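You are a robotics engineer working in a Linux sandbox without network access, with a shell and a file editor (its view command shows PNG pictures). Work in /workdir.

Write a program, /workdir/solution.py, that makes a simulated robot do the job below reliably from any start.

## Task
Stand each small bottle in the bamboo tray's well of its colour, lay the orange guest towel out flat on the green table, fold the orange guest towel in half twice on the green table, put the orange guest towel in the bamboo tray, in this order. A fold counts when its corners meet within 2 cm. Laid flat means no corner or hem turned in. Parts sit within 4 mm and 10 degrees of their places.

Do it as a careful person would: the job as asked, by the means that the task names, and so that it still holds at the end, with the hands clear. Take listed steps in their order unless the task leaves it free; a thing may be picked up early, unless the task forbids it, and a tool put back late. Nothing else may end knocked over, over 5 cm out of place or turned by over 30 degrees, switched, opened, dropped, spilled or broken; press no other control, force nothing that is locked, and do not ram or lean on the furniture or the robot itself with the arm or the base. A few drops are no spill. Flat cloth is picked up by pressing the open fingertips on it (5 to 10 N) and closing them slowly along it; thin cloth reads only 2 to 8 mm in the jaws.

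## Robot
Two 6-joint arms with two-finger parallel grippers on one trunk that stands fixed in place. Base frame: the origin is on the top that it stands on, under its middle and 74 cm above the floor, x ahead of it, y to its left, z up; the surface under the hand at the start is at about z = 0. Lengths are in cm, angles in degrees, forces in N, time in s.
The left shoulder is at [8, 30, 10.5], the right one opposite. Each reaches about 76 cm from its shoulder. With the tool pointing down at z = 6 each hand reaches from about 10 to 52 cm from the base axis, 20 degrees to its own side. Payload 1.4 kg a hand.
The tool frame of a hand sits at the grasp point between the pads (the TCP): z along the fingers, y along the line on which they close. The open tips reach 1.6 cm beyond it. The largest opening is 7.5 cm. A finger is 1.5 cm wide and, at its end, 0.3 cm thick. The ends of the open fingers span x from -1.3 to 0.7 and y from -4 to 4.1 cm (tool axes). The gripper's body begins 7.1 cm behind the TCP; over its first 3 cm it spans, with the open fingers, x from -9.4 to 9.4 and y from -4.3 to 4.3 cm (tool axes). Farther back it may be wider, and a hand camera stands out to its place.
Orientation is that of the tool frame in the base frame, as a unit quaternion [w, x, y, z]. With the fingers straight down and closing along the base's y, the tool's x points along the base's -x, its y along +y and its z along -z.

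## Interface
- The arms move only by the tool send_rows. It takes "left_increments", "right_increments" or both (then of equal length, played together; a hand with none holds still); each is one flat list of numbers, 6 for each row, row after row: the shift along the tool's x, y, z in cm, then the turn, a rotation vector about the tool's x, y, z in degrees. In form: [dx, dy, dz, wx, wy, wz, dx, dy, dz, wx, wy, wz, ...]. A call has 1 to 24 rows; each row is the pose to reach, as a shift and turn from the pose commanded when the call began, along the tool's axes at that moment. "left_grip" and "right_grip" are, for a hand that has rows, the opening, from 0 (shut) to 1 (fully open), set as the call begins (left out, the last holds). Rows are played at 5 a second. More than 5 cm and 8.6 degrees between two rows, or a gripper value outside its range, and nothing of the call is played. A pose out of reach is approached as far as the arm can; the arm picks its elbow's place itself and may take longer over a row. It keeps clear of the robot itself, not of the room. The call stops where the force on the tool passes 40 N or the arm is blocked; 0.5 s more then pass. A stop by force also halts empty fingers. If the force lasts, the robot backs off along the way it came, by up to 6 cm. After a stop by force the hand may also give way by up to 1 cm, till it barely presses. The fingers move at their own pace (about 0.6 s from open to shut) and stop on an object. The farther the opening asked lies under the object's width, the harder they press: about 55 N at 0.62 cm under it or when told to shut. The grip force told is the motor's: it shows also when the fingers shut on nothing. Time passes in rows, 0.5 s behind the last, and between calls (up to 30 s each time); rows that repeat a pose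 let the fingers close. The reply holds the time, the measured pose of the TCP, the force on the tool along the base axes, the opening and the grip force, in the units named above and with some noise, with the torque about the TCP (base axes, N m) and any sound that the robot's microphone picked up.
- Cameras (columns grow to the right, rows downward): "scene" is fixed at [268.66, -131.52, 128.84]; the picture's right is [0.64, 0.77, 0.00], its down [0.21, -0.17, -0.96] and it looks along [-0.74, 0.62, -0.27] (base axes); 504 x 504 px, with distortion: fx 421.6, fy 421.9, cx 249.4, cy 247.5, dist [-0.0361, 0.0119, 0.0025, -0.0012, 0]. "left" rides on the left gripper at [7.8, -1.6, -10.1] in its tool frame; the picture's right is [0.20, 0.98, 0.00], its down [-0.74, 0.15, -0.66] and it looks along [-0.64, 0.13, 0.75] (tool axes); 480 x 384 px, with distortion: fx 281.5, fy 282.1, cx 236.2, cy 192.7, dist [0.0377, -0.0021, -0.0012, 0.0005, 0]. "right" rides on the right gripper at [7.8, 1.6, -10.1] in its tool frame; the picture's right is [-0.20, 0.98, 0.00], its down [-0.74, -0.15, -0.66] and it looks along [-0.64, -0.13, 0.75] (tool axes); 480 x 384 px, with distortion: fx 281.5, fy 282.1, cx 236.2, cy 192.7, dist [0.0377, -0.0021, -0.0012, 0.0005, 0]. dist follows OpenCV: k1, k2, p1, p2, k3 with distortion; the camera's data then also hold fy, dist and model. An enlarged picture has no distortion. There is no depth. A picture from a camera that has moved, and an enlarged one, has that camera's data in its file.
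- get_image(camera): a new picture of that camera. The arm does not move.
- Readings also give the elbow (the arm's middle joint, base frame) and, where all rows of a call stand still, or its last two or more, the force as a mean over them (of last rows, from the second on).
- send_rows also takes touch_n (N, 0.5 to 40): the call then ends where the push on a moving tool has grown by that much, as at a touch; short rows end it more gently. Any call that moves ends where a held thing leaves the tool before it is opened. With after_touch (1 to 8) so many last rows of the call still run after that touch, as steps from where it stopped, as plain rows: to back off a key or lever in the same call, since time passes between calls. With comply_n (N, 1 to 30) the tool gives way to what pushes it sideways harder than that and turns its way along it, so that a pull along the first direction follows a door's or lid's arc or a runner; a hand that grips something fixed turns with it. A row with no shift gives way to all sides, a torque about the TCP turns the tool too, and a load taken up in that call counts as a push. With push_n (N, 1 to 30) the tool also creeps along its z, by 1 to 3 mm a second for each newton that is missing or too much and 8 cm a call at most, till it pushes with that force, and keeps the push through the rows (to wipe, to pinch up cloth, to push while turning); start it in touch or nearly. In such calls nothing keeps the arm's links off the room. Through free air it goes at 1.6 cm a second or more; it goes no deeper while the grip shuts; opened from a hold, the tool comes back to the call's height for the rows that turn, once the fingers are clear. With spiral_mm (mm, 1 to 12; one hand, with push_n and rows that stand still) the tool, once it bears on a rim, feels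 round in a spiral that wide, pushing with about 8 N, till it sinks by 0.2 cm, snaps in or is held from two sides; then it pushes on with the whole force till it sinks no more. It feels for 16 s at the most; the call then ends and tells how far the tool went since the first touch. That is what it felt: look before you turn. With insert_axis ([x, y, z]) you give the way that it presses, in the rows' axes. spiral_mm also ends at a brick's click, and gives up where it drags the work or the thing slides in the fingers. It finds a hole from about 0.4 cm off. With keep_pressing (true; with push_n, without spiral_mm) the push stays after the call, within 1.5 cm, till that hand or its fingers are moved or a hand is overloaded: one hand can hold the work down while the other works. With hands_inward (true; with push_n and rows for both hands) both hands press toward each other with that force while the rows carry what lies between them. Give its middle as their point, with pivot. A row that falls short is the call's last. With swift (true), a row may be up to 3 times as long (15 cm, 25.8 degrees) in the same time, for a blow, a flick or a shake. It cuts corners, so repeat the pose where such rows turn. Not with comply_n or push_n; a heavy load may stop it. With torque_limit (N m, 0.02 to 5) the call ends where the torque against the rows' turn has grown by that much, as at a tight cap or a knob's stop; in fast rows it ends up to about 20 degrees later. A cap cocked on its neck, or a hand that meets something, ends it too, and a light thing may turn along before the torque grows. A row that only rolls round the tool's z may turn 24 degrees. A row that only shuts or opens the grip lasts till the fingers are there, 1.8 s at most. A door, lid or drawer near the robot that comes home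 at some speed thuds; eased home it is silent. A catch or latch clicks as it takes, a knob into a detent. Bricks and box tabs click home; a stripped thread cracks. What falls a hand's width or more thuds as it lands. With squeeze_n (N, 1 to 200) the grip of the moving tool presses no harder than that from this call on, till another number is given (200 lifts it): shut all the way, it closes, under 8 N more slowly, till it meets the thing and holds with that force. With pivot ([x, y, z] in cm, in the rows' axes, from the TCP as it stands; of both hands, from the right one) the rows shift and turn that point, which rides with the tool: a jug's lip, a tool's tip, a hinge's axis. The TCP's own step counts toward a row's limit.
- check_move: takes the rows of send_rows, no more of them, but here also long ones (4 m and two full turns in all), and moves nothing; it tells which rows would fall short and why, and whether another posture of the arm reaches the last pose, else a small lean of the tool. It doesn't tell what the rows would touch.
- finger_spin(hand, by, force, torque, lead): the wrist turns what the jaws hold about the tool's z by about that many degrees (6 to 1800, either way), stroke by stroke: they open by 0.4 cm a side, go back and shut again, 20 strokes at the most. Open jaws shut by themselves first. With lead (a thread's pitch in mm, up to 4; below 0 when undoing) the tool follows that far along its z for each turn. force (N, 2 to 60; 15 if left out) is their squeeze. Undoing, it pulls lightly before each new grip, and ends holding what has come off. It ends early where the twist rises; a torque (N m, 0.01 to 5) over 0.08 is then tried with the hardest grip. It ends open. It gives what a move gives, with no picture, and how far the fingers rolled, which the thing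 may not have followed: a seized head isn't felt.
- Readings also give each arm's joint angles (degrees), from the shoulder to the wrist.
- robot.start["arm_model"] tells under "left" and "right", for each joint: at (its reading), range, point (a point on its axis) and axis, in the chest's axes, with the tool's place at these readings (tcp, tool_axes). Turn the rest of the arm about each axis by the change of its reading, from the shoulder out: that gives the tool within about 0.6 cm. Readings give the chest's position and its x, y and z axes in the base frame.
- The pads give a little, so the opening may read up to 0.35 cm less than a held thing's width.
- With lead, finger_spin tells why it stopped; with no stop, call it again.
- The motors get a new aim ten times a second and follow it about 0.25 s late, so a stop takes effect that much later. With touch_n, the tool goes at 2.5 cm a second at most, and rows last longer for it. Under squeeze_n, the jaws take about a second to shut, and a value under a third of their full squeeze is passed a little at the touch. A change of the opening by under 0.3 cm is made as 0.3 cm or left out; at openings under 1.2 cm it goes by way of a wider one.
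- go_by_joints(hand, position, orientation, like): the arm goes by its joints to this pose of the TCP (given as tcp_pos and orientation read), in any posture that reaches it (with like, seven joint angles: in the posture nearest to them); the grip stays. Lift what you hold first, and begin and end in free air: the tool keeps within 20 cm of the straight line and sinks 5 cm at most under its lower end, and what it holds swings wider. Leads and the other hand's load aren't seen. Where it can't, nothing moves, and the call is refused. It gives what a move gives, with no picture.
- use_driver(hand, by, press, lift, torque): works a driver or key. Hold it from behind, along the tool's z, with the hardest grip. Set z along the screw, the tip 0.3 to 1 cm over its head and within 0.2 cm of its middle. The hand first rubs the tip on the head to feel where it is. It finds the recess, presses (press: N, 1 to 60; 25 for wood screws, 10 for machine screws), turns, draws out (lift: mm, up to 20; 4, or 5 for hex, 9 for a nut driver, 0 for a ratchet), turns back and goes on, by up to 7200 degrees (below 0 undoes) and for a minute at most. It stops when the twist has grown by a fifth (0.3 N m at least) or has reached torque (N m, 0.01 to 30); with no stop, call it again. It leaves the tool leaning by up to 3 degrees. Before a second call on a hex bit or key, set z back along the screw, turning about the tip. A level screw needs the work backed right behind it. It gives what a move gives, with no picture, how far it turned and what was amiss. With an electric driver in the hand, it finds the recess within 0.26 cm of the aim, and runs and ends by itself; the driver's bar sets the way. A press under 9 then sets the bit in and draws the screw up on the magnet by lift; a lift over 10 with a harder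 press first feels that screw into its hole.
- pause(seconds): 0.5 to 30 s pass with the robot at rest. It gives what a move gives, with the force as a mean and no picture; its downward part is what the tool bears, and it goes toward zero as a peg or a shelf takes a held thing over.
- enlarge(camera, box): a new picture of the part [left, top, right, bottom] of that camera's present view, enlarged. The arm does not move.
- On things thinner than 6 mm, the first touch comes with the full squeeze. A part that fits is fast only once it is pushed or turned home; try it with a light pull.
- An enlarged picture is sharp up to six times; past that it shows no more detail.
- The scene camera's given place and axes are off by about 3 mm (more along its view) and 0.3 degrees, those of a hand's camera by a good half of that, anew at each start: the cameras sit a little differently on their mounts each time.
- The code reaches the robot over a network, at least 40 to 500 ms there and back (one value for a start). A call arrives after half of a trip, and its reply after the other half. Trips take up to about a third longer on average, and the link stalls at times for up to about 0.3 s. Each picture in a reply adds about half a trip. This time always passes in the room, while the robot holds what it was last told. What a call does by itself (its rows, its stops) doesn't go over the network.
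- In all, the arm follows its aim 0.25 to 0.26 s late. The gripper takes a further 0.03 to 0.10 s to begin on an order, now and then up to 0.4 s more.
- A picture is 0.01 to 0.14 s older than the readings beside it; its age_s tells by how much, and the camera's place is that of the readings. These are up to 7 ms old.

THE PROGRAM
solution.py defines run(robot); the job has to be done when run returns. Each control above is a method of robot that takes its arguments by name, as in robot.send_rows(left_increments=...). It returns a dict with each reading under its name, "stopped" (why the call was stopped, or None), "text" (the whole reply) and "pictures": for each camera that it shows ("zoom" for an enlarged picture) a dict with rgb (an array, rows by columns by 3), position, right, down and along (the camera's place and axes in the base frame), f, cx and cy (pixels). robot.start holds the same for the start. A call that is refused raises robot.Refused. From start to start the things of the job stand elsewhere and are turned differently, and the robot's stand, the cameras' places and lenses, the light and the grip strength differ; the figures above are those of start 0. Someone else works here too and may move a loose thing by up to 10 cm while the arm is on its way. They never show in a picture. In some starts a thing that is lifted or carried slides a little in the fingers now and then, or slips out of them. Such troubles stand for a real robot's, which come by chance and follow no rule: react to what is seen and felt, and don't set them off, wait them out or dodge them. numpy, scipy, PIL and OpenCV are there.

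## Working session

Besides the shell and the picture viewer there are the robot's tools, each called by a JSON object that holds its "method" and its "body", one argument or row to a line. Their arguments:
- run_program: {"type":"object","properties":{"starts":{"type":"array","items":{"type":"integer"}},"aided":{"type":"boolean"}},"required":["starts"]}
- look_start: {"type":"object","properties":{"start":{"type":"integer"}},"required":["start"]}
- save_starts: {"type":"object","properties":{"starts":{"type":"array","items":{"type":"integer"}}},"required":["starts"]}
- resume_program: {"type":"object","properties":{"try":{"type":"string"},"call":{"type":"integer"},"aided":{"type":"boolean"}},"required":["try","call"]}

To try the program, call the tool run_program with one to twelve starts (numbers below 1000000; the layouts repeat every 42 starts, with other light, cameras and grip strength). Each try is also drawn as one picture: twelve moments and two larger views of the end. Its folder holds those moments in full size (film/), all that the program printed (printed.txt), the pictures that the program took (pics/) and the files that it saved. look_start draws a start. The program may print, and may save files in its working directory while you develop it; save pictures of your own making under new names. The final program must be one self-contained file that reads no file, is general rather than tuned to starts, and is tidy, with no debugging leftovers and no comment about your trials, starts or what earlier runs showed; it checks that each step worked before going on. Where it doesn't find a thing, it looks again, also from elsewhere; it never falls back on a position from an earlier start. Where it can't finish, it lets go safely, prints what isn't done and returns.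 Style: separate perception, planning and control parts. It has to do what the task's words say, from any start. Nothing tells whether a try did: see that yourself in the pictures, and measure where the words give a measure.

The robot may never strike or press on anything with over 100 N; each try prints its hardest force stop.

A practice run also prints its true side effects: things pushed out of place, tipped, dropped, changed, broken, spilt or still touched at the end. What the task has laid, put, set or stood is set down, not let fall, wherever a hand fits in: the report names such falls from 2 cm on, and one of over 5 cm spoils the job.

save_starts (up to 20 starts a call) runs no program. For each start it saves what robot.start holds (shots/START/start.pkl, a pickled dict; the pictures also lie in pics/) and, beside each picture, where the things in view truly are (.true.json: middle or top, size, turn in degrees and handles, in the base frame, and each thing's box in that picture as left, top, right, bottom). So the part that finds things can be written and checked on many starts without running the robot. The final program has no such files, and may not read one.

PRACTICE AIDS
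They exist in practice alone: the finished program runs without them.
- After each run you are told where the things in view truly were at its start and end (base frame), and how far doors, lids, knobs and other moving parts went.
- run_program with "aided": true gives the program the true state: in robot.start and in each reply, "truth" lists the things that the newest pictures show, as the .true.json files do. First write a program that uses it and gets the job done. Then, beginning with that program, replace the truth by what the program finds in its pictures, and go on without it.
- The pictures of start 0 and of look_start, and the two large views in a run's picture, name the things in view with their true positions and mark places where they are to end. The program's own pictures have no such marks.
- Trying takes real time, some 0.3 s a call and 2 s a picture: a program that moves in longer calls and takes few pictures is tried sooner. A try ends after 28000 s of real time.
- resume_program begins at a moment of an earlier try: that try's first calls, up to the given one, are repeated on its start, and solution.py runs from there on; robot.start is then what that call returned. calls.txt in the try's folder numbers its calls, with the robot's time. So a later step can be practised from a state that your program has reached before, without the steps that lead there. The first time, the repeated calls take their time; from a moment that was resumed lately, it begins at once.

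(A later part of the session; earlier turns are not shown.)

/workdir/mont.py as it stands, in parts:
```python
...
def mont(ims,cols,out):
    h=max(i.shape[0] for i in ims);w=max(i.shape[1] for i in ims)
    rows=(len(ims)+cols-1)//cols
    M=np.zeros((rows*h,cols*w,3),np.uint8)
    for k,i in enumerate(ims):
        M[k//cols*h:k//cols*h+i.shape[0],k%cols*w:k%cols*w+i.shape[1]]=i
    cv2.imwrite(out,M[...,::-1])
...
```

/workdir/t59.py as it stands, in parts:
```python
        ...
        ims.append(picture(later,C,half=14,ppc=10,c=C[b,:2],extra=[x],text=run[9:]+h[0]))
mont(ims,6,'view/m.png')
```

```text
   stroke r 7 z 1.0 F [2. 1. 3.] [1. 2. 8.] moved [ 0.2 -0.3 -0. ]   n334 BR (10.6 -7.2) TR (-0.1 -0.6) TL (0.2 -1.0) BL (-0.1 0.6) z 0.3 0.9 1.4 2.2 top 3.7 d 1.6
   stroke r 7 z 1.0 F [2. 1. 4.] [0. 3. 7.] moved [ 0.2 -0.3 -0. ]   n344 BR (10.5 -7.7) TR (-0.2 -0.6) TL (0.0 -1.0) BL (-0.1 0.7) z 0.3 0.9 1.4 2.1 top 3.7 d 1.7
 n352 t721 S3>3 0.28 sz [21.6 14.2] rag 0.3 at [ 34. -11.] 25 off (-0.2 -0.6) (0.1 -1.0) (-0.1 0.7) d 1.7
w 1.02  n388 t797 S3>4 0.26 sz [22.6 14.4] rag 1.0 at [34. 32.] 6 off (-0.2 -0.5) (-0.2 0.1) (-0.2 1.7) d 2.2
  tray n390 BR (10.6 -6.8) TR (-0.2 -0.5) TL (-0.2 0.1) BL (-0.2 1.7) z 0.9 1.5 2.1 2.7 top 4.2 d 2.2
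   stroke l 7 z 1.5 F [ 0. -0.  3.] [0. 2. 7.] moved [ 0.  -0.3 -0.1]   n400 BR (10.6 -7.1) TR (-0.4 -0.6) TL (-0.3 0.0) BL (-0.1 1.7) z 0.9 1.5 2.1 2.9 top 4.2 d 2.3
DONE

start 63: the program ran to its end; ended at 663 s after 356 calls; force stops 0; side effects: none; picture: runs/055_start63/film.png
truly, at the start (base frame, cm): bamboo tray middle [43.4, 29.8, 1.3], turned 95.0 degrees; small hand cream bottle middle [33.5, -31.0, 4.3], turned 90.0 degrees; small bath foam bottle middle [42.8, -37.3, 4.3], turned 90.0 degrees; small shower gel bottle middle [39.7, -31.0, 4.3], turned 90.0 degrees; small sun lotion bottle middle [30.4, -37.2, 4.3], turned 90.0 degrees; small pillow mist bottle middle [36.6, -37.2, 4.3], turned 90.0 degrees; orange guest towel middle [40.5, -7.4, 2.0], its own corners [[37.7, -16.3, 0.3], [45.3, -4.3, 0.3], [49.2, 0.9, 2.8], [32.4, -15.0, 0.3]], 27% lying open; bamboo tray top [46.1, 30.0, 0.6], turned 95.0 degrees; small grey tray middle [36.6, -34.1, 0.7], turned 90.0 degrees
truly, at the end (base frame, cm): bamboo tray middle [43.4, 29.8, 1.3], turned 95.0 degrees; small hand cream bottle middle [33.5, -31.0, 4.3], turned 90.0 degrees; small bath foam bottle middle [42.8, -37.3, 4.3], turned 90.0 degrees; small shower gel bottle middle [39.7, -31.0, 4.3], turned 90.0 degrees; small sun lotion bottle middle [30.4, -37.2, 4.3], turned 90.0 degrees; small pillow mist bottle middle [36.6, -37.2, 4.3], turned 90.0 degrees; orange guest towel middle [47.8, 30.3, 1.8], its own corners [[59.4, 25.3, 0.9], [59.7, 24.9, 1.5], [59.1, 25.8, 2.2], [57.8, 27.4, 2.7]], 27% lying open; green table top [28.0, -5.0, 0.0], turned 90.0 degrees; bamboo tray top [46.1, 30.0, 0.6], turned 95.0 degrees; small grey tray middle [36.6, -34.1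, 0.7], turned 90.0 degrees
truly, parts that move: remote battery cover turns from 0 (shut) to 130 (open) degrees: 0 at the start, 0 to 0 on the way, 0 at the end
site [34.5  0. ] 0
  c2+1 c3+6 w 0.24 0.27 span 30.9 n116 t202 S0>0 0.62
  c2+2 c1+1 w 0.3 0.3 span 25.5 n155 t279 S0>1 1.0 sz [43.6 27.8] rag 0.4
  fold 6 w 0.27 0.24  n183 t340 S1>2 0.51 sz [21.4 28.4] rag 1.1 at [39. -4.] 0 off (0.4 -0.9) (1.3 -1.1) d 1.7
  half n185 R (0.4 -0.9) L (1.3 -1.1) z 0.3 1.1 1.4 1.1
   stroke l 4 z 0.5 F [ 2. -1.  1.] [ 2. -1.  1.] moved [0. 0. 0.]  pat n194 R (0.4 -0.9) L (1.2 -1.1) z 0.3 1.1 1.3 0.9
 n205 t378 S2>2 0.51 sz [21.7 28.3] rag 1.0 at [39. -4.] -0 off (0.4 -0.9) (1.2 -1.1) d 1.6
 w 0.45
 n230 t423 S2>2 0.51 sz [21.3 28. ] rag 0.6 at [31. -2.] 29 off (0.3 -0.9) (1.2 -1.1) d 1.6
  fold 0     (0.0 0.4) T (0.1 1.0) B (1.3 0.9)   | (-0.2 0.4) T (0.2 1.0) B (0.8 1.2)   | (-0.6 0.5) T (0.1 1.5) B (0.1 1.5)   | (-0.7 0.6) T (-0.4 2.0) B (-0.5 1.7) w 0.42 0.66
  down n259 BR (10.3 -5.1) TR (0.3 -0.6) TL (0.1 2.5) BL (-1.6 2.7) z 0.3 1.2 4.1 4.2 top 5.4 d 3.9
 n275 t512 S2>3 0.28 sz [22.  14.2] rag 0.7 at [34. -7.] 28 off (0.3 -0.6) (-0.0 -1.1) (-0.9 0.7) d 2.0
  packet n277 BR (10.7 -6.4) TR (0.3 -0.6) TL (-0.0 -1.1) BL (-0.9 0.7) z 0.3 0.8 1.5 2.2 top 2.6 d 2.0
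   stroke r 2 z 2.5 F [1. 1. 1.] [-2. -2.  0.] moved [ 0.5 -1.  -0.7]   n287 BR (10.7 -6.4) TR (0.3 -0.6) TL (-0.0 -1.1) BL (-0.9 0.7) z 0.3 0.8 1.5 2.2 top 2.6 d 2.0
   stroke r 2 z 2.6 F [0. 0. 0.] [0. 1. 1.] moved [ 0.6 -1.1 -0.6]   n297 BR (10.7 -6.4) TR (0.3 -0.6) TL (-0.0 -1.1) BL (-0.9 0.7) z 0.3 0.8 1.5 2.2 top 2.6 d 2.0
 n305 t564 S3>3 0.28 sz [21.9 14.4] rag 0.6 at [34. -7.] 28 off (0.3 -0.6) (-0.0 -1.1) (-0.9 0.7) d 2.0
w 0.99  n344 t644 S3>4 0.27 sz [22.6 14.9] rag 1.0 at [48. 30.] 9 off (0.1 -0.4) (-0.3 0.6) (-1.4 2.2) d 3.1
  tray n346 BR (10.7 -6.5) TR (0.1 -0.4) TL (-0.3 0.6) BL (-1.4 2.2) z 0.9 1.5 2.2 2.7 top 4.1 d 3.1
   stroke l 2 z 2.9 F [ 1. -0.  1.] [-6.  1.  0.] moved [ 0.2 -1.  -0.4]   n356 BR (10.6 -6.6) TR (0.2 -0.4) TL (-0.2 0.5) BL (-1.2 2.3) z 0.9 1.5 2.2 2.7 top 4.1 d 3.1
DONE

start 70: the program ran to its end; ended at 765 s after 421 calls; force stops 0; side effects: none; picture: runs/055_start70/film.png
truly, at the start (base frame, cm): bamboo tray middle [34.2, 24.4, 1.3], turned 92.0 degrees; small hand cream bottle middle [27.9, -31.2, 4.3], turned 111.0 degrees; small bath foam bottle middle [38.8, -33.6, 4.3], turned 111.0 degrees; small shower gel bottle middle [33.7, -28.9, 4.3], turned 111.0 degrees; small sun lotion bottle middle [27.3, -38.1, 4.3], turned 111.0 degrees; small pillow mist bottle middle [33.0, -35.8, 4.3], turned 111.0 degrees; orange guest towel middle [30.5, -7.4, 2.0], its own corners [[27.7, -16.3, 0.3], [35.3, -4.3, 0.3], [39.2, 0.9, 2.8], [22.4, -15.0, 0.3]], 27% lying open; green table top [18.0, -5.0, 0.0], turned 90.0 degrees; bamboo tray top [36.9, 24.5, 0.6], turned 92.0 degrees; small grey tray middle [31.9, -32.9, 0.7], turned 111.0 degrees
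truly, at the end (base frame, cm): bamboo tray middle [34.2, 24.4, 1.3], turned 92.0 degrees; small hand cream bottle middle [27.9, -31.2, 4.3], turned 111.0 degrees; small bath foam bottle middle [38.8, -33.6, 4.3], turned 111.0 degrees; small shower gel bottle middle [33.7, -28.9, 4.3], turned 111.0 degrees; small sun lotion bottle middle [27.3, -38.1, 4.3], turned 111.0 degrees; small pillow mist bottle middle [33.0, -35.8, 4.3], turned 111.0 degrees; orange guest towel middle [38.5, 24.9, 1.8], its own corners [[49.4, 18.8, 1.5], [48.9, 18.4, 0.9], [48.4, 21.0, 2.8], [48.3, 17.4, 1.9]], 27% lying open; green table top [18.0, -5.0, 0.0], turned 90.0 degrees; bamboo tray top [36.9, 24.5, 0.6], turned 92.0 degrees; small grey tray middle [31.9, -32.9, 0.7], turned 111.0 degrees
site [28. -4.] -9
  c2+6 c3+2 w 0.46 0.29 span 31.7 n103 t182 S0>0 0.77
 top 3.6/1 z0.2 w0.34 top 3.6/4 z0.5 w0.39STOPPED 136 stopped in row 4 (left hand): the held thing left the tool; the commanded pose is now the 
 top 5.5/1 z0.5 w0.0STOPPED 151 stopped in row 4 (left hand): the held thing left the tool; the commanded pose is now the 
 top 5.5/4 z0.6 w0.0
 n168 t302 S0>0 0.74
  c3+2 c0+1 w 0.23 0.23 span 25.7 n218 t405 S0>1 1.0 sz [43.4 27.2] rag 0.5
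  fold 4 w 0.32 0.25  n247 t467 S1>2 0.52 sz [22.  28.4] rag 0.6 at [37. -4.] -8 off (0.7 -0.8) (0.3 -1.6) d 1.6
  half n249 R (0.7 -0.8) L (0.3 -1.6) z 0.3 0.9 1.8 0.3
   stroke l 4 z 0.5 F [ 3. -1.  1.] [ 3. -1.  1.] moved [0. 0. 0.]  pat n258 R (0.7 -0.8) L (0.5 -1.3) z 0.3 0.9 1.4 0.3
 n271 t511 S2>2 0.52 sz [21.8 28.3] rag 0.8 at [37. -5.] -8 off (0.7 -0.8) (0.5 -1.3) d 1.4
 w 0.78
 n296 t556 S2>2 0.51 sz [22.  27.9] rag 0.5 at [32. -7.] 23 off (0.6 -0.8) (0.3 -1.3) d 1.4
  fold 0     (0.0 0.3) T (0.0 1.4) B (1.5 0.3)   | (-0.4 0.3) T (-0.1 1.9) B (0.9 0.6)   | (-0.8 0.4) T (-0.8 2.6) B (-0.4 1.4)   | (-0.9 0.5) T (-0.7 2.8) B (-0.6 1.8) w 0.47 0.35
  down n326 BR (11.2 -5.2) TR (0.7 -0.1) TL (-1.0 2.9) BL (-1.5 2.9) z 0.3 1.1 5.1 4.1 top 5.1 d 3.7
 n341 t631 S2>3 0.28 sz [22.  14.6] rag 0.9 at [ 35. -12.] 23 off (0.7 -0.1) (-0.6 -1.8) (-0.9 0.7) d 2.6
  packet n343 BR (10.4 -6.0) TR (0.7 -0.1) TL (-0.6 -1.8) BL (-0.9 0.7) z 0.3 0.9 1.2 2.4 top 4.3 d 2.6
   stroke r 4 z 1.7 F [0. 0. 1.] [-0.  2.  4.] moved [ 0.2 -0.7 -0.6]   n353 BR (10.3 -6.5) TR (0.7 -0.2) TL (-0.7 -1.8) BL (-0.8 0.7) z 0.3 0.9 1.2 2.4 top 4.3 d 2.5
   stroke r 4 z 1.5 F [1. 0. 1.] [1. 2. 5.] moved [ 0.2 -0.6 -0.5]   n363 BR (10.2 -6.8) TR (0.7 -0.1) TL (-0.7 -1.8) BL (-0.8 0.7) z 0.3 0.9 1.2 2.4 top 4.3 d 2.5
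 n371 t681 S3>3 0.28 sz [21.9 14.5] rag 1.0 at [ 35. -13.] 21 off (0.7 -0.1) (-0.6 -1.8) (-0.8 0.6) d 2.5
w 0.9  n409 t748 S3>4 0.27 sz [22.5 15.4] rag 1.0 at [39. 25.] 3 off (0.4 0.4) (-0.6 -1.0) (-0.7 2.7) d 3.7
  tray n411 BR (10.3 -6.4) TR (0.4 0.4) TL (-0.6 -1.0) BL (-0.7 2.7) z 0.9 1.5 1.9 2.8 top 3.9 d 3.7
   stroke l 4 z 2.2 F [ 1. -0.  1.] [-2.  2.  2.] moved [-0.1 -0.7 -0.5]   n421 BR (10.0 -7.1) TR (0.5 0.4) TL (-0.6 -1.0) BL (-0.4 2.6) z 0.9 1.5 1.9 2.8 top 3.9 d 3.6
DONE

start 74: the program ran to its end; ended at 797 s after 351 calls; force stops 0; side effects: none; picture: runs/055_start74/film.png
truly, at the start (base frame, cm): bamboo tray middle [28.9, 11.1, 1.3], turned 83.0 degrees; small hand cream bottle middle [41.3, -43.8, 4.3], turned 66.0 degrees; small bath foam bottle middle [47.2, -53.2, 4.3], turned 66.0 degrees; small shower gel bottle middle [46.9, -46.3, 4.3], turned 66.0 degrees; small sun lotion bottle middle [35.9, -48.1, 4.3], turned 66.0 degrees; small pillow mist bottle middle [41.5, -50.7, 4.3], turned 66.0 degrees; orange guest towel middle [40.5, -17.4, 2.0], its own corners [[37.7, -26.3, 0.3], [45.3, -14.3, 0.3], [49.2, -9.1, 2.8], [32.4, -25.0, 0.3]], 27% lying open; green table top [28.0, -15.0, 0.0], turned 90.0 degrees; bamboo tray top [31.6, 10.7, 0.6], turned 83.0 degrees; small grey tray middle [42.8, -47.9, 0.7], turned 66.0 degrees
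truly, at the end (base frame, cm): bamboo tray middle [28.9, 11.1, 1.3], turned 83.0 degrees; small hand cream bottle middle [41.3, -43.8, 4.3], turned 66.0 degrees; small bath foam bottle middle [47.2, -53.2, 4.3], turned 66.0 degrees; small shower gel bottle middle [46.9, -46.3, 4.3], turned 66.0 degrees; small sun lotion bottle middle [35.9, -48.1, 4.3], turned 66.0 degrees; small pillow mist bottle middle [41.5, -50.7, 4.3], turned 66.0 degrees; orange guest towel middle [33.3, -22.0, 0.3], its own corners [[50.3, -2.9, 0.5], [8.5, -15.1, 0.3], [16.5, -40.7, 0.3], [58.0, -29.2, 0.3]], 100% lying open; green table top [28.0, -15.0, 0.0], turned 90.0 degrees; bamboo tray top [31.6, 10.7, 0.6], turned 83.0 degrees; small grey tray middle [42.8, -47.9, 0.7], turned 66.0 degrees
site [ 35.  -21.5] 15
  c2+4 c0+6 w 0.27 0.29 span 31.7 n114 t245 S0>0 0.42
  c1+1 c3+1 SB the left arm was stopped on its way n141 t315 S0>0 0.42
  c1+2 c2+9 w 0.21 0.38 span 18.4 n192 t428 S0>0 0.59
  c0+0 c3+2 w 0.21 0.36 span 26.5 n240 t539 S0>0 0.93 sz [40.1 27.6] rag 0.4
 top 3.6/1 z0.6 w0.0STOPPED 259 stopped in row 1 (right hand): the held thing left the tool; the commanded pose is now the
 top 3.6/4 z0.7 w0.38 top 5.5/1 z0.7 w0.53 top 5.5/4 z0.7 w0.55
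 n308 t688 S0>0 0.83
  c1+1 c2+1 w 0.23 0.38 span 24.3 n351 t797 S0>1 1.0 sz [43.7 27.3] rag 0.7
FAILED 351 Setback("the hands can't fold the towel where it lies") ['run:2679', 'halve:2411']
```

```bash
cd /workdir; sed -n 268,400p src/60_towel.py; sed -n 1,45p src/34_plan_towel.py
```

```text
                continue
            self.carry(self.abreast(frame, span, stages[:1]), 1.5)
            self.skills.hold_still(self.held, 4)
            self.carry(self.abreast(frame, span, stages[1:]), 2.5)
            self.far_end_smooth = frame is self.site and len(self.held) == 2
            return self.let_go(-direction(frame.yaw))
        raise Setback("there is no way to lay the towel down")

    def spread(self):
        """Hangs the towel from two corners and lays it down again, or first gets such corners within reach."""
        self.expected = ideal_sheet(self.site.centre, self.site.yaw, SHEET_SIZES[1]), 1
        doubled = self.outline.area < 0.58 * TOWEL_LENGTH * TOWEL_WIDTH and self.sheet().raggedness < 1.8
        ranking = [] if doubled or self.hangings >= SHAKE_EVERY else self.rank_pairs()
        cost, grips = self.choose_grips(ranking)
        better = [pair for rating, pair in ranking[:2] if rating < cost - 2 and pair_cost(*pair) < GOOD_PAIR and not self.drawn_in]
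        self.drawn_in = bool(better)
        if any(self.draw_in(pair) for pair in better):
            return
        if grips is None:
            return self.shake_out()
        self.hangings += 1
        self.seize(grips)
        self.lay(plan_layings(self.site, self.stretch()))

    def draw_in(self, pair):
        """Drags the towel by its top till two corners lie in easy reach; False if that can't be done."""
        middle = (pair[0].tip + pair[1].tip) / 2
        pull = self.site.point(9, 0)[:2] - middle
        pinch = top_pinch(middle + 14 * unit(pull), -unit(pull))
        return norm(pull) > 5 and self.outline.outside(pinch.point) < -2 and self.tow(pinch, with_turns([at_height(pinch.point + pull, 3)]))

    def seize(self, grips):
        """Pinches the crumpled towel, and notes the places till a pinch has held."""
        self.missed += [pinch.point for pinch, _ in grips.values()]
        self.take(grips, exact=False)
        self.far_end_smooth, self.missed = False, []

    def shake_out(self):
        """Hangs the towel from its top layer alone, which opens any fold, and drags it down onto the site."""
        pinches = [(pinch, cost + 30 * sum(norm(pinch.point - point) < 3.5 for point in self.missed)) for pinch, cost in top_pinches(self.outline)]
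        grips = min((self.plan({hand: pinches}) for hand in HANDS), key=lambda plan: plan[1])[0]
        if grips is None:
            raise Setback("the hands can't get at the towel")
        self.seize(grips)
        self.hangings = 0
        self.carry({hand: [at_height(self.tips(hand), 15), *way] for hand, way in self.abreast(self.site, 4, [HANGING]).items()})
        self.lay(plan_layings(self.site, 4))

    def free_hands(self):
        """Lowers what is still held onto the site, lets it go and draws both arms back."""
        skills = self.skills
        if any(self.holds(hand) and self.tips(hand)[2] > 5 for hand in self.held):
            tips = np.mean([self.tips(hand) for hand in self.held], axis=0)
            stages = [(np.clip(self.site.local(tips)[0], -12, 12), min(tips[2], 35)), (-14, 2)]
            try:
                self.carry(self.abreast(self.site, 22, stages), 2.5, checked=False)
            except Setback:
                skills.glide({hand: [(at_height(skills.pose(hand)[0], 5), None)] for hand in self.held}, SLOW, touch_n=20)
        if self.held:
            self.let_go(-direction(self.site.yaw))
        skills.withdraw()

    def rehearse(self, pinches, *legs):
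        """Grips for some pinches, or None if the arms can't go on from there through the legs' waypoints."""
        grips = self.plan({hand: [(pinch, 0)] for hand, pinch in pinches.items()})[0]
        if grips is None:
            return None
        starts, twists = {hand: joints for hand, (_, joints) in grips.items()}, self.twists_of(grips)
        try:
            for ways in ({hand: [at_height(pinch.point, 2.5)] for hand, pinch in pinches.items()}, *legs):
                starts = {hand: path[-1] for hand, path in self.plan_way(starts, ways, twists).items()}
                twists = {hand: twists[hand] + with_turns(way)[-1, 3] for hand, way in ways.items()}
        except Setback:
            return None
        return grips

    def fold(self, sheet, fold, grips):
        """Turns the pinched edge over; before it lands, each hand looks where its goal has got to."""
        self.take(grips)
        self.carry(fold.waypoints()[0], 2.0)
        if fold.pull:
            corners = {hand: (sheet.corners[1, SIDE[hand]], sheet.edges((1, SIDE[hand]))) for hand in HANDS}
            shifts = {hand: self.shift_seen(hand, tip, -fold.pull * fold.way, 6.0, edges) for hand, (tip, edges) in corners.items()}
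        else:
            shifts = {hand: fold.way * (self.shift_seen(hand, fold.goals[hand], reach=2.5) @ fold.way) for hand in HANDS}
        self.carry(fold.waypoints(shifts)[1], 1.5)
        self.let_go(fold.way)

    def tow(self, pinch, way):
        """Pulls the towel along with whichever hand can go the whole way; False if neither can."""
        for hand in HANDS:
            grips = self.rehearse({hand: pinch}, {hand: way})
            if grips is not None:
                self.take(grips)
                self.carry({hand: way}, 1.5)
                self.let_go(-direction(heading(pinch.inward) + way[-1][3]))
                return True
        return False

    def halve(self):
        """The corners are pinched aslant, which keeps the wrists apart and the cameras off the arms."""
        sheet = self.sheet()
        for spare, twists in itertools.product((0, 4), ((30, 30), (45, 30), (30, 45), (60, 30), (30, 60), (15, 15))):
            fold = plan_first_fold(self.skills.arms, sheet, dict(zip(HANDS, twists)), spare)
            grips = self.rehearse_fold(fold)
            if grips is not None:
                self.expected = ideal_sheet(sheet.point(TOWEL_LENGTH / 4 - fold.pull, 0)[:2], sheet.yaw, SHEET_SIZES[2]), 2
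                return self.fold(sheet, fold, grips)
        raise Setback("the hands can't fold the towel where it lies")

    def rehearse_fold(self, fold):
        return self.rehearse(fold.pinches, *fold.waypoints())

    def quarter(self):
        """Folds the halved towel again, or first swings it round to where that is easier."""
        sheet, table = self.sheet(), self.scene.table
        fold = plan_second_fold(sheet)
        grips, tried = self.rehearse_fold(fold), []
        for cost, pinch, way, place in plan_turnings(sheet, table):
            if len(tried) > 15 or grips is not None and cost > awkwardness(sheet, table) - 2:
                break
            if all(norm(place.centre - other.centre) + abs(place.yaw - other.yaw) / 4 > 2 for other in tried):
                tried.append(place)
                self.expected = ideal_sheet(place.centre, place.yaw, SHEET_SIZES[2]), 2
                if self.rehearse_fold(plan_second_fold(self.expected[0])) is not None and self.tow(pinch, way):
                    return
        self.expected = ideal_sheet(sheet.point(0, -sheet.size[1] / 4)[:2], sheet.yaw, SHEET_SIZES[3]), 4
        self.fold(sheet, fold, grips)

    def stow(self):
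        self.scene.find_tray()
        sheet, tray = self.sheet(), self.scene.tray
        self.expected = ideal_sheet(tray.bed, heading(tray.along), SHEET_SIZES[3]), 4


PINCH_OPENING, PINCH_PUSH, PINCH_OUTSIDE, PINCH_INSET = 3.6, 7.0, 0.7, 1.5
TOWEL_MOVES, LAYER_SLIP, FOLD_REACH = 45, 1.2, 49.0
GOOD_PAIR, WORST_PAIR, SHAKE_EVERY = 4.0, 14.0, 7
SHEET_SIZES = {1: (TOWEL_LENGTH, TOWEL_WIDTH), 2: (21.4, 28.2), 3: (22.0, 14.6)}
CLOTH_HOVER, HANGING, WIDEST_SPAN = 11.0, (12.0, 43.0), 32.0


def rim_of(size):
    return evenly_spaced(np.array([[1, 1], [1, -1], [-1, -1], [-1, 1], [1, 1]]) * size / 2, 100)


def plan_site(arms, table):
    """The place for the flat towel, its length pointing away from the robot: bare, and in both hands' reach."""
    centres = np.mgrid[28:44:0.5, -32:32:0.5].reshape(2, -1).T
    rim = rim_of(SHEET_SIZES[1])
    rim = np.vstack([rim, rim[::5] * 0.7, rim[::10] * 0.3])
    found = []
    for yaw in range(-9, 22, 3):
        frame = Site(np.zeros(2), yaw)
        points = centres[:, None] + frame.point(*rim.T)[:, :2]
        room, inside = table.clutter.side_distance(points).min(axis=1), table.inside(points).min(axis=1)
        costs = 8 * np.maximum(1.2 - room, 0) + 2.5 * np.maximum(0.5 - inside, 0) + 1.5 * np.maximum(3.5 - np.minimum(room, inside), 0)
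        costs += max(yaw / 12, -yaw / 6) + np.maximum(np.abs(centres[:, 1] + 3) - 10, 0) ** 2 / 12
        for arm in arms:
            far, near = (centres + frame.point(end * TOWEL_LENGTH / 2, arm.side * TOWEL_WIDTH / 2)[:2] for end in (1, -1))
            costs += np.maximum(norm(far - arm.base[:2]) - 51, 0) ** 2 / 30 + np.maximum(19 - norm(near), 0) ** 2 / 6
            cramped = np.maximum(1.3 - norm((near - arm.base[:2]) / [9.5, 14.5]), 0)
            costs += 10 * cramped + 100 * np.maximum(cramped - 0.2, 0)
        found.append((costs.min(), Site(centres[costs.argmin()], yaw)))
    return min(found, key=lambda entry: entry[0])[1]


def landing(drop, start, end):
    """(Ahead, height) stages that lay a hanging cloth; they begin shallow, or its hem would buckle under."""
    stages = [(start, drop + 1.5), (start - 0.24 * drop, 0.94 * drop)]
    if start - end < 0.9 * drop:
        return stages + [(end + 2, 0.63 * drop), (end, 1.0)]
    return stages + [(start - 0.41 * drop, 0.83 * drop), (end + 4, 4), (end, 1.0)]


def plan_layings(site, span):
    """Ways to lay the towel, the best first, as (frame, span, stages).
```

```bash
cd /workdir; ls runs/055_start51/pics | tail -40; cat mont.py | head -30; cat src/40_control.py | head -230
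```

```text
381_zoom.json
381_zoom.png
391_zoom.json
391_zoom.png
402_zoom.json
402_zoom.png
406_right.json
406_right.png
409_right.json
409_right.png
411_zoom.json
411_zoom.png
414_left.json
414_left.png
417_left.json
417_left.png
420_left.json
420_left.png
424_left.json
424_left.png
444_left.json
444_left.png
447_left.json
447_left.png
449_zoom.json
449_zoom.png
450_zoom.json
450_zoom.png
460_zoom.json
460_zoom.png
o_053.png
o_099.png
o_161.png
o_201.png
o_234.png
o_256.png
o_281.png
o_331.png
o_361.png
o_397.png
import sys,pickle,numpy as np,cv2
def mont(ims,cols,out):
    h=max(i.shape[0] for i in ims);w=max(i.shape[1] for i in ims)
    rows=(len(ims)+cols-1)//cols
    M=np.zeros((rows*h,cols*w,3),np.uint8)
    for k,i in enumerate(ims):
        M[k//cols*h:k//cols*h+i.shape[0],k%cols*w:k%cols*w+i.shape[1]]=i
    cv2.imwrite(out,M[...,::-1])
if __name__=='__main__':
    cam=sys.argv[1]; ss=[int(a) for a in sys.argv[2:]]
    ims=[]
    for s in ss:
        i=pickle.load(open(f'shots/{s}/start.pkl','rb'))['pictures'][cam]['rgb'].copy()
        cv2.putText(i,str(s),(5,20),0,0.7,(255,255,0),2); ims.append(i)
    mont(ims,3,f'view/m_{cam}.png')

# ======================================================================================
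# Control: paths played as rows, touching, gripping
# ======================================================================================

ROW_TURN, ROWS_PER_CALL = 7.2, 24
FAST, SLOW = 4.0, 1.5


class Motion:
    """Drives the arms in true poses, through their calibrated models."""

    def __init__(self, robot):
        self.robot = robot
        self.readings = robot.start
        self.arms = {hand: Arm(hand, robot.start) for hand in HANDS}

    def joints(self, hand):
        return self.arms[hand].read_joints(*tool_reading(self.readings, hand))

    def pose(self, hand):
        return self.arms[hand].pose(self.joints(hand))

    def width(self, hand):
        return self.readings[hand + "_width"]

    def force(self, hand):
        return np.array(self.readings.get(hand + "_mean force") or self.readings[hand + "_wrist_force"])

    def play(self, rows, grips=None, **options):
        """Plays up to 24 rows of joints a hand, from where the hands are; False if it was stopped."""
        for hand, joints in rows.items():
            origin, frame = tool_reading(self.readings, hand)
            places, axes = self.arms[hand].read_pose(joints)
            steps = np.hstack([(places - origin) @ frame, to_rotvec(frame.T @ axes)])
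            options[hand + "_increments"] = steps.ravel().tolist()
        for hand, opening in (grips or {}).items():
            options[hand + "_grip"] = float(np.clip(opening / FULL_OPENING, 0, 1))
        try:
            self.readings = self.robot.send_rows(**options)
        except self.robot.Refused as refusal:
            raise Setback(f"a move was refused: {refusal}") from None
        return not self.readings["stopped"]

    def follow(self, paths, pace=FAST, grips=None, **options):
        """Follows finely sampled joint paths together, at `pace` cm a row at most."""
        paths = {hand: resampled(path, 6 * len(path)) for hand, path in paths.items()}
        efforts = []
        for hand, path in paths.items():
            places, axes = self.arms[hand].read_pose(path)
            turns = norm(to_rotvec(np.swapaxes(axes[:-1], -1, -2) @ axes[1:]))
            efforts.append(np.maximum(norm(np.diff(places, axis=0)) / pace, turns / ROW_TURN))
        progress = np.concatenate([[0], np.cumsum(np.max(efforts, axis=0) + 1e-9)])
        reached = 0.0
        while reached < progress[-1]:
            last = self.call_end(paths, progress, reached)
            count = int(np.ceil(last - reached)) + 2
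            speeds = np.minimum(np.minimum(np.arange(1, count + 1), np.arange(count, 0, -1)), 3)
            marks = reached + np.cumsum([0, *speeds]) / speeds.sum() * (last - reached)
            rows = {}
            for hand, path in paths.items():
                joints = np.column_stack([np.interp(marks, progress, joint) for joint in path.T])
                rows[hand] = (joints + np.linspace(1, 0, count + 1)[:, None] ** 2 * (self.joints(hand) - joints[0]))[1:]
            if not self.play(rows, grips, **options):
                return False
            if any(norm(self.pose(hand)[0] - self.arms[hand].pose(joints[-1])[0]) > 3.5 for hand, joints in rows.items()):
                got = marks[1 + sum(joint_distance(joints, self.joints(hand)) for hand, joints in rows.items()).argmin()]
                if not reached + 1 < got < last:
                    return False
                last = got
            reached = last
        return True

    def call_end(self, paths, progress, reached):
        """How far along the paths one call may go. The robot keeps each arm clear of where the other stood as it began."""
        end, then = progress[-1], np.searchsorted(progress, reached)
        if len(paths) == 2:
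            first, second = (self.arms[hand].all_spheres(path[then:], self.width(hand)) for hand, path in paths.items())
            gaps = np.minimum(sphere_gap(first, second[0]), sphere_gap(first[0], second))
            tight = (gaps < np.minimum(1.5, sphere_gap(first, second) - 0.7)) & (progress[then:] > reached + 0.5)
            end = min(progress[then:][tight], default=end)
        calls = 1 + int((end - reached) / (ROWS_PER_CALL - 2))
        return end if calls == 1 else reached + (end - reached) / calls

    def line(self, hand, waypoints):
        """The joint path straight through (place, axes) waypoints; axes of None are kept."""
        place, axes = self.pose(hand)
        share = np.linspace(0, 1, 25)[1:, None]
        places, frames = [place[None]], [axes[None]]
        for goal, goal_axes in waypoints:
            goal_axes = axes if goal_axes is None else goal_axes
            places.append(place + share * (goal - place))
            frames.append(axes @ from_rotvec(share * to_rotvec(axes.T @ goal_axes)))
            place, axes = goal, goal_axes
        return self.arms[hand].reach(np.concatenate(places), np.concatenate(frames))

    def glide(self, waypoints, pace=FAST, grips=None, **options):
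        return self.follow({hand: self.line(hand, way) for hand, way in waypoints.items()}, pace, grips, **options)

    def shift(self, shifts, pace=SLOW, grips=None, **options):
        return self.glide({hand: [(self.pose(hand)[0] + by, None)] for hand, by in shifts.items()},
                          pace, grips, **options)

    def hold_still(self, hands, rows=3, grips=None, **options):
        return self.play({hand: np.tile(self.joints(hand), (rows, 1)) for hand in hands}, grips, **options)

    def set_jaws(self, grips, rows=3, **options):
        return self.hold_still(grips, rows, grips, **options)

    def settle(self, hand, place, axes, within=0.07):
        """Creeps up on a pose until the readings agree with it or something resists; gives the miss."""
        for _ in range(4):
            if norm(self.pose(hand)[0] - place) < within or norm(self.force(hand)) > 7:
                break
            self.glide({hand: [(place, axes)]}, SLOW)
        return norm(self.pose(hand)[0] - place)
```

```bash
cd /workdir; cat > t68.py <<'E'
import glob,cv2,sys,numpy as np
from mont import mont
ims=[]
for r in sys.argv[1:]:
    f=sorted(glob.glob(f'runs/{r}/pics/*_zoom.png'))
    for p in (f[-8],f[-7],f[-2]):
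        i=cv2.imread(p)[...,::-1];h=i.shape[0];i=i[h//4:3*h//4].copy();cv2.putText(i,r[-2:]+' '+p.split('/')[-1][:3],(5,15),0,.5,(255,255,0),1);ims.append(i)
mont(ims,3,'view/m.png')
E
python t68.py 055_start51 055_start63 055_start48 055_start60
```

```text
(no output)
```

View /workdir/view/m.png

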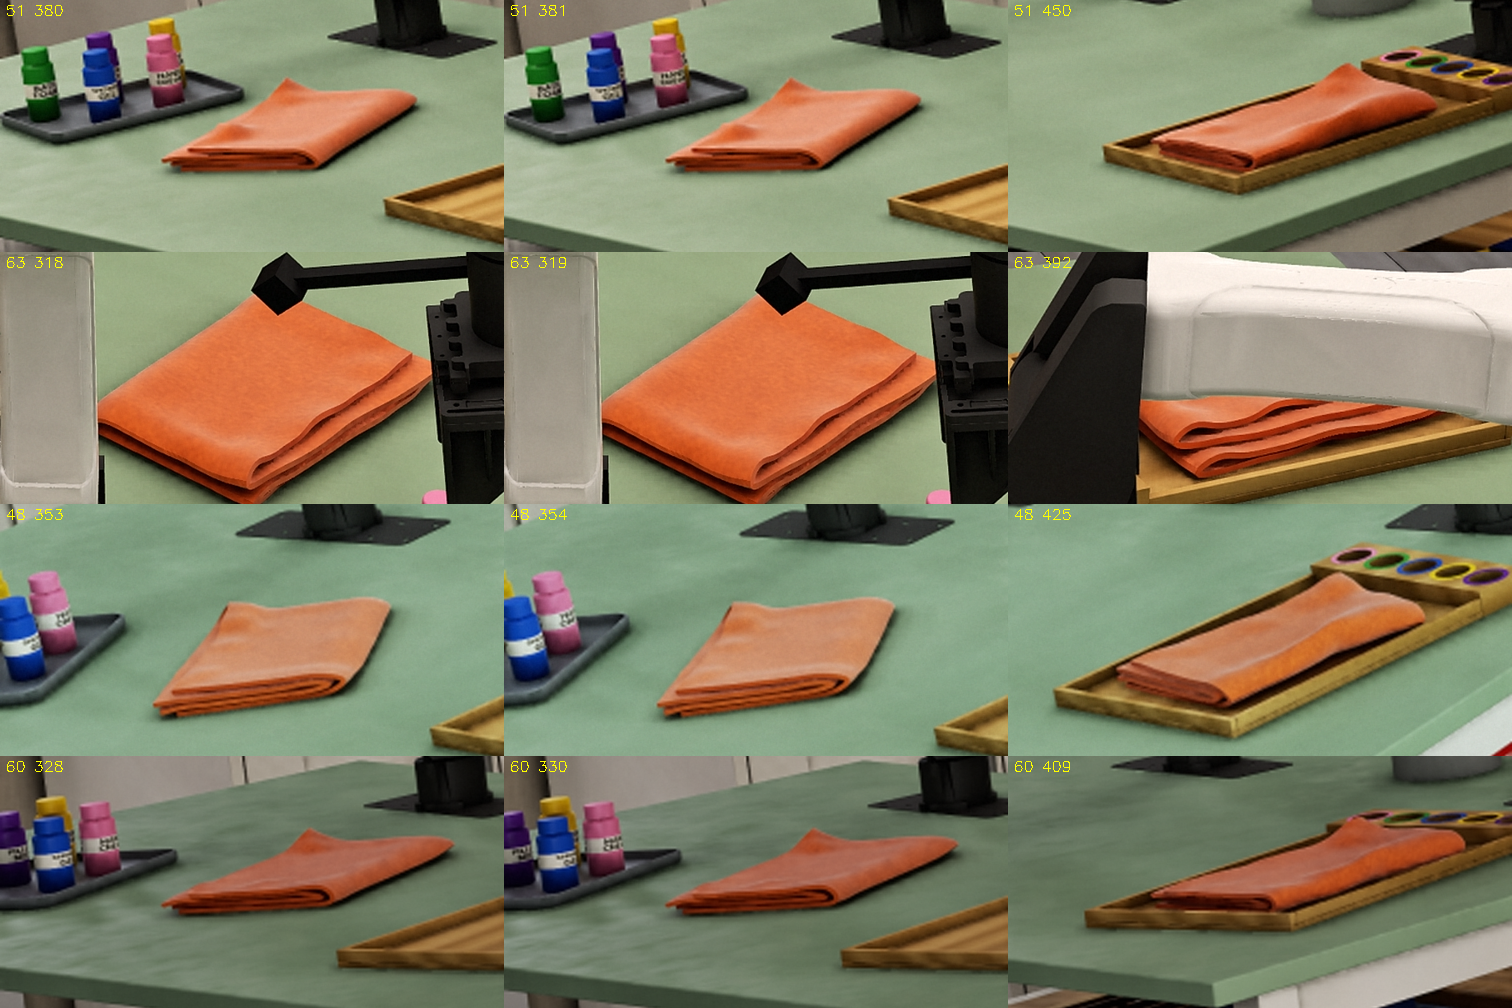

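```bash
cd /workdir; sed -n '270,290p;325,336p' runs/055_start51/calls.txt | cut -c1-150; cat src/24_outline.py; cat t67.py; cat src/45_skills.py
```

```text
270 564.8 s send_rows
271 566.2 s send_rows
272 567.8 s send_rows
273 571.8 s send_rows
274 573.2 s send_rows
275 577.1 s send_rows
276 578.1 s send_rows
277 578.4 s get_image
278 581.2 s send_rows
279 582.2 s send_rows
280 582.5 s get_image
281 587.2 s send_rows
282 587.7 s enlarge
283 593.7 s send_rows
284 596.6 s send_rows
285 596.9 s get_image
286 597.7 s get_image
287 599.9 s send_rows
288 601.4 s send_rows
289 603.8 s send_rows
290 604.1 s enlarge
325 661.2 s send_rows
326 661.5 s get_image
327 665.0 s send_rows
328 665.9 s send_rows
329 666.2 s get_image
330 671.1 s send_rows
331 674.9 s send_rows
332 675.3 s enlarge
333 675.7 s enlarge
334 679.5 s send_rows
335 681.3 s send_rows
336 682.7 s send_rows


FINE_STEP = 0.2
FINE_CELLS = MAP_ORIGIN + np.moveaxis(np.indices((375, 841)), 0, -1) * FINE_STEP


@dataclass
class Corner:
    """A corner of the outline: its edges' directions, how far they run straight, and how unlike the cloth's own it is."""
    tip: np.ndarray
    edges: np.ndarray
    runs: np.ndarray
    doubt: float


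@dataclass
class Sheet(Site):
    """A rectangle of cloth: its size along and across its heading, and its corners by (end, side), each 1 or -1."""
    size: np.ndarray
    corners: dict
    raggedness: float = 0.0

    def edges(self, key):
        """The directions in which the edges run off from a corner."""
        return -np.array(key)[:, None] * direction(self.yaw + np.array([0, 90]))

    def measures(self, length, width, neatness):
        """Is it a neat rectangle of this size?"""
        tips = np.reshape(list(self.corners.values()), (2, 2, 2))
        errors = np.concatenate([norm(tips[0] - tips[1]) - length, norm(tips[:, 0] - tips[:, 1]) - width])
        return np.abs(errors).max() < neatness + 0.6 and self.raggedness < neatness


def ideal_sheet(centre, yaw, size):
    corners = {key: Site(centre, yaw).point(*np.multiply(key, size) / 2)[:2] for key in itertools.product((1, -1), repeat=2)}
    return Sheet(centre, yaw, np.array(size), corners)


def fit_line(points):
    """A point on the line, its direction from the first point to the last, and the points' scatter."""
    middle = points.mean(axis=0)
    _, spreads, axes = np.linalg.svd(points - middle, full_matrices=False)
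    return middle, axes[0] * np.sign(axes[0] @ (points[-1] - points[0])), spreads[1] / np.sqrt(len(points))


def straight_run(points):
    """How far a line of points stays near its chord."""
    offsets = points - points[0]
    for end in range(len(points) - 1, 0, -2):
        if np.abs(offsets[:end] @ across(unit(offsets[end]))).max() < 0.5 + end * FINE_STEP / 40:
            return norm(offsets[end])
    return 0.0


class Outline:
    """The towel's shape from above: what some view shows as cloth and none as the table or the tray."""

    def __init__(self, views, table, layers=1):
        self.views, self.layers = views, layers
        levels = [at_height(FINE_CELLS, TOWEL_THICKNESS * (layer - 0.5)) for layer in {1, min(layers, 2)}]
        cloth = np.max([view.sample(view.mask("towel"), levels[0]) for view in views], axis=0) > 0.5
        ground = np.max([view.sample(view.mask("ground") + view.mask("bamboo"), cells) for view in views for cells in levels], axis=0) > 0.5
        self.mask = ndimage.binary_fill_holes(largest_part(opened(cloth & ~ground & (table.inside(FINE_CELLS) > -3), 1)))
        self.area = self.mask.sum() * FINE_STEP ** 2
        if self.area < 40:
            raise Setback("the towel is not to be seen")
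        self.outside = distance_from(self.mask, FINE_STEP)
        foreign = np.max([view.sample(view.lit - view.mask("towel"), levels[0]) for view in views], axis=0) > 0.9
        self.from_ground = distance_from(ground | foreign & ~self.mask & (table.room(FINE_CELLS) < 1), FINE_STEP)
        border = max(cv2.findContours(self.mask.astype(np.uint8), cv2.RETR_EXTERNAL, cv2.CHAIN_APPROX_NONE)[0], key=len)
        border = ndimage.gaussian_filter1d(MAP_ORIGIN + border[:, 0, ::-1] * FINE_STEP, 1.0, axis=0, mode="wrap")
        self.border = evenly_spaced(border, int(norm(np.diff(border, axis=0)).sum() / FINE_STEP))
        self.is_hidden = self.from_ground(self.border) > 0.8
        self.corners = sorted(self.find_corners(), key=lambda corner: corner.doubt)

    def find_corners(self, span=15):
        before, after = np.roll(self.border, span, axis=0), np.roll(self.border, -span, axis=0)
        pointedness = (unit(before - self.border) * unit(after - self.border)).sum(axis=1)
        peaks = pointedness == ndimage.maximum_filter1d(pointedness, span + 2, mode="wrap")
        for index in np.flatnonzero(peaks & (pointedness > -0.72) & (self.outside((before + after) / 2) < 0)):
            sides = [self.border[(index + sign * np.arange(260)) % len(self.border)] for sign in (-1, 1)]
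            middles, edges, scatters = map(np.array, zip(*(fit_line(side[4:22]) for side in sides)))
            apex = middles[0] + edges[0] * np.linalg.lstsq(edges.T, middles[1] - middles[0], rcond=None)[0][0]
            bluntness = norm(apex - self.border[index])
            unseen = np.mean([self.from_ground(side[:22]) > 0.7 for side in sides])
            doubt = abs(np.degrees(np.arcsin(edges[0] @ edges[1]))) / 12 + max(bluntness - 0.3, 0) / 0.3 + scatters.sum() / 0.15 + 4 * unseen
            yield Corner(apex if bluntness < 0.7 else self.border[index], edges, np.array([straight_run(side) for side in sides]), doubt)

    def crossing(self, tip, edges):
        """Where the straight parts of two edges meet near a tip, which itself may be curled up or hidden."""
        for band in (3.0, 1.2):
            local, offsets = (self.border[~self.is_hidden] - tip) @ edges.T, []
            for run, off in (local.T, local.T[::-1]):
                near = (run > 2.5) & (run < 12) & (np.abs(off) < band)
                if near.sum() > 25:
                    offsets.append(theilslopes(off[near], run[near], method="joint")[1])
                else:
                    near = (run > 1.5) & (run < 20) & (np.abs(off) < band)
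                    offsets.append(np.median(off[near]) if near.sum() > 5 else 0.0)
            tip = tip + offsets[::-1] @ edges
        return tip

    def sheet(self, yaw):
        """The rectangle that fits the outline, headed within 45 degrees of a yaw."""
        centre, _, tilt = cv2.minAreaRect(self.border.astype(np.float32))
        frame = Site(np.array(centre), yaw + wrap(4 * (tilt - yaw)) / 4)
        box = ideal_sheet(frame.centre, frame.yaw, np.ptp(frame.local(self.border), axis=0))
        corners = {key: self.crossing(tip, box.edges(key)) for key, tip in box.corners.items()}
        tips = np.array(list(corners.values()))
        along, sideways = np.transpose(list(corners)) @ tips / 2
        polygon = tips[[0, 1, 3, 2, 0]]
        sticking_out = max(-cv2.pointPolygonTest(polygon.astype(np.float32), point, True) for point in self.border[::3].tolist())
        missing = -self.from_ground(np.vstack([tips, evenly_spaced(polygon, 200)])).min()
        return Sheet(tips.mean(axis=0), heading(along - across(sideways)), norm(np.array([along, sideways])), corners, max(sticking_out, missing))

    def border_near(self, point):
        distances = norm(self.border - point[:2])
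        return self.border[distances < distances.min() + 4.0][::2]

    def shift_to(self, later, point, guess, reach):
        """How far the border round a point has moved in a later outline."""
        shifts = plane_grid(guess, reach, FINE_STEP / 2, 0).reshape(-1, 3)[:, :2]
        moved = shifts[:, None] + self.border_near(point)
        misfits = np.minimum(np.abs(later.outside(moved)) + np.maximum(later.from_ground(moved) - 0.8, 0), 1).mean(axis=1)
        best = (misfits + 0.15 * norm(shifts - guess) / reach).argmin()
        if not misfits[best] < 0.55:
            raise Setback("the towel is not where it was")
        return shifts[best]
from dsl import *
def top_edge(o,S,plot=None):
    tip,(back,inward)=S.corners[1,-1],S.edges((1,-1))
    depths,runs,slopes=np.arange(-1.0,6.0,0.1),np.arange(2.0,11.0,0.25),np.arange(-0.2,0.11,0.02)
    points=tip+runs[:,None]*back+(depths[:,None,None]+slopes[:,None,None,None]*runs[:,None])*inward
    points=at_height(points,S.floor+2.3);total=count=0
    for v in o.views:
        cloth=cv2.erode(v.mask('towel'),round_kernel(1));light=np.log(v.image.mean(axis=2)+.03)
        f=lambda layer,by:v.sample(layer,points+at_height(by*inward,0))
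        ok=(f(cloth,.25)*f(cloth,-.25))>.9
        total=total+(np.clip(f(light,.25)-f(light,-.25),-.25,.25)*ok).sum(-1);count=count+ok.sum(-1)
    score=(total/np.maximum(count,15)).max(0)
    return depths,score
ims=[]
for r in reviews(sys.argv[1],lambda r:(r['was'],r['now']) in((2,3),(3,4))):
    o=Outline(r['V'],r['table'],4);S=o.sheet(25 if r['now']==3 else heading(r['tray'].along));S.floor=.6*(r['now']==4)
    d,s=top_edge(o,S);C=r['C'];L=(C[:,:2]-S.corners[1,-1])@S.edges((1,-1)).T;i=np.argsort(C[:,2])
    pk=[(round(float(d[j]),1),round(float(s[j]),2)) for j in range(1,len(d)-1) if s[j]>=s[max(j-4,0):j+5].max() and s[j]>.015]
    print(r['run'],r['now'],'true',L[i,1].round(1),pk)


class Skills(Motion):
    """Moves that need a plan: travelling, looking, reaching down."""

    def __init__(self, robot):
        super().__init__(robot)
        self.cameras = {hand: Camera(self.arms[hand], robot.start["pictures"][hand]) for hand in HANDS}
        self.random = np.random.default_rng(0)

    def body(self, hand):
        return self.arms[hand].all_spheres(self.joints(hand), self.width(hand))

    def gap(self, hand, joints):
        """How far an arm in these postures stays from the other one."""
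        return sphere_gap(self.arms[hand].all_spheres(joints), self.body(OTHER[hand])).min()

    def clearance(self, hand, floor=TRAVEL_FLOOR, **more):
        neighbour = self.body(OTHER[hand])
        return lambda joints: self.arms[hand].clearance(joints, neighbour=neighbour, floor=floor, **more)

    def rise(self, hand, height=HOVER):
        place = self.pose(hand)[0]
        if place[2] < height - 1:
            self.glide({hand: [(at_height(place, height), None)]})

    def travel(self, hand, goal, opening=None):
        """Takes an empty hand over everything on the table to a posture."""
        self.rise(hand)
        path = plan_travel(self.joints(hand), goal, self.clearance(hand), self.random)
        moved = self.follow({hand: path}, grips=None if opening is None else {hand: opening})
        if not moved or joint_distance(self.joints(hand), goal) > 15:
            raise Setback(f"the {hand} arm was stopped on its way")

    def park(self, hand):
        """Draws an arm back to its own side."""
        try:
            self.travel(hand, parked(hand), FULL_OPENING)
        except Setback:
            self.unfold(hand)
            self.travel(hand, parked(hand), FULL_OPENING)

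    def withdraw(self):
        """Parks both arms: first one that can rise freely, and of two such the one that is nearer to its own side."""
        def urgency(hand):
            place = self.pose(hand)[0]
            return min(self.gap(hand, self.line(hand, [(at_height(place, max(place[2], HOVER)), None)])[-12:]), 2), SIDE[hand] * place[1]

        for hand in sorted(HANDS, key=urgency, reverse=True):
            self.park(hand)

    def unfold(self, hand):
        """Frees an arm that has come too close to the robot: up, and away from its shoulder."""
        arm, joints = self.arms[hand], self.joints(hand)
        tries = joints + self.random.normal(size=(300, 6)) * 12
        tries = tries[(arm.joint_margin(tries) > 2) & (arm.pose(tries)[0][:, 2] > self.pose(hand)[0][2])]
        gaps = self.clearance(hand, 0.0)(np.linspace(joints, tries, 5)[1:]).sum(axis=0)
        if len(tries):
            self.follow({hand: np.linspace(joints, tries[gaps.argmax()], 12)}, SLOW)

    def snap(self, hand):
        return View(self.cameras[hand], self.robot.get_image(camera=hand)["pictures"][hand])

    def view_from(self, hand, joints):
        self.travel(hand, joints, FULL_OPENING)
        self.hold_still([hand], 1)
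        return self.snap(hand)

    def viewpoints(self, hand, targets, distances, steepness):
        """Postures to look from, with what each shows of the targets and how finely."""
        arm = self.arms[hand]
        joints = view_candidates(arm, targets, distances, steepness, self.clearance(hand), self.random)
        shown = visibility(self.cameras[hand], joints, targets, hiding=self.body(OTHER[hand]))
        return joints, shown, sharpness(arm, joints, targets)
```

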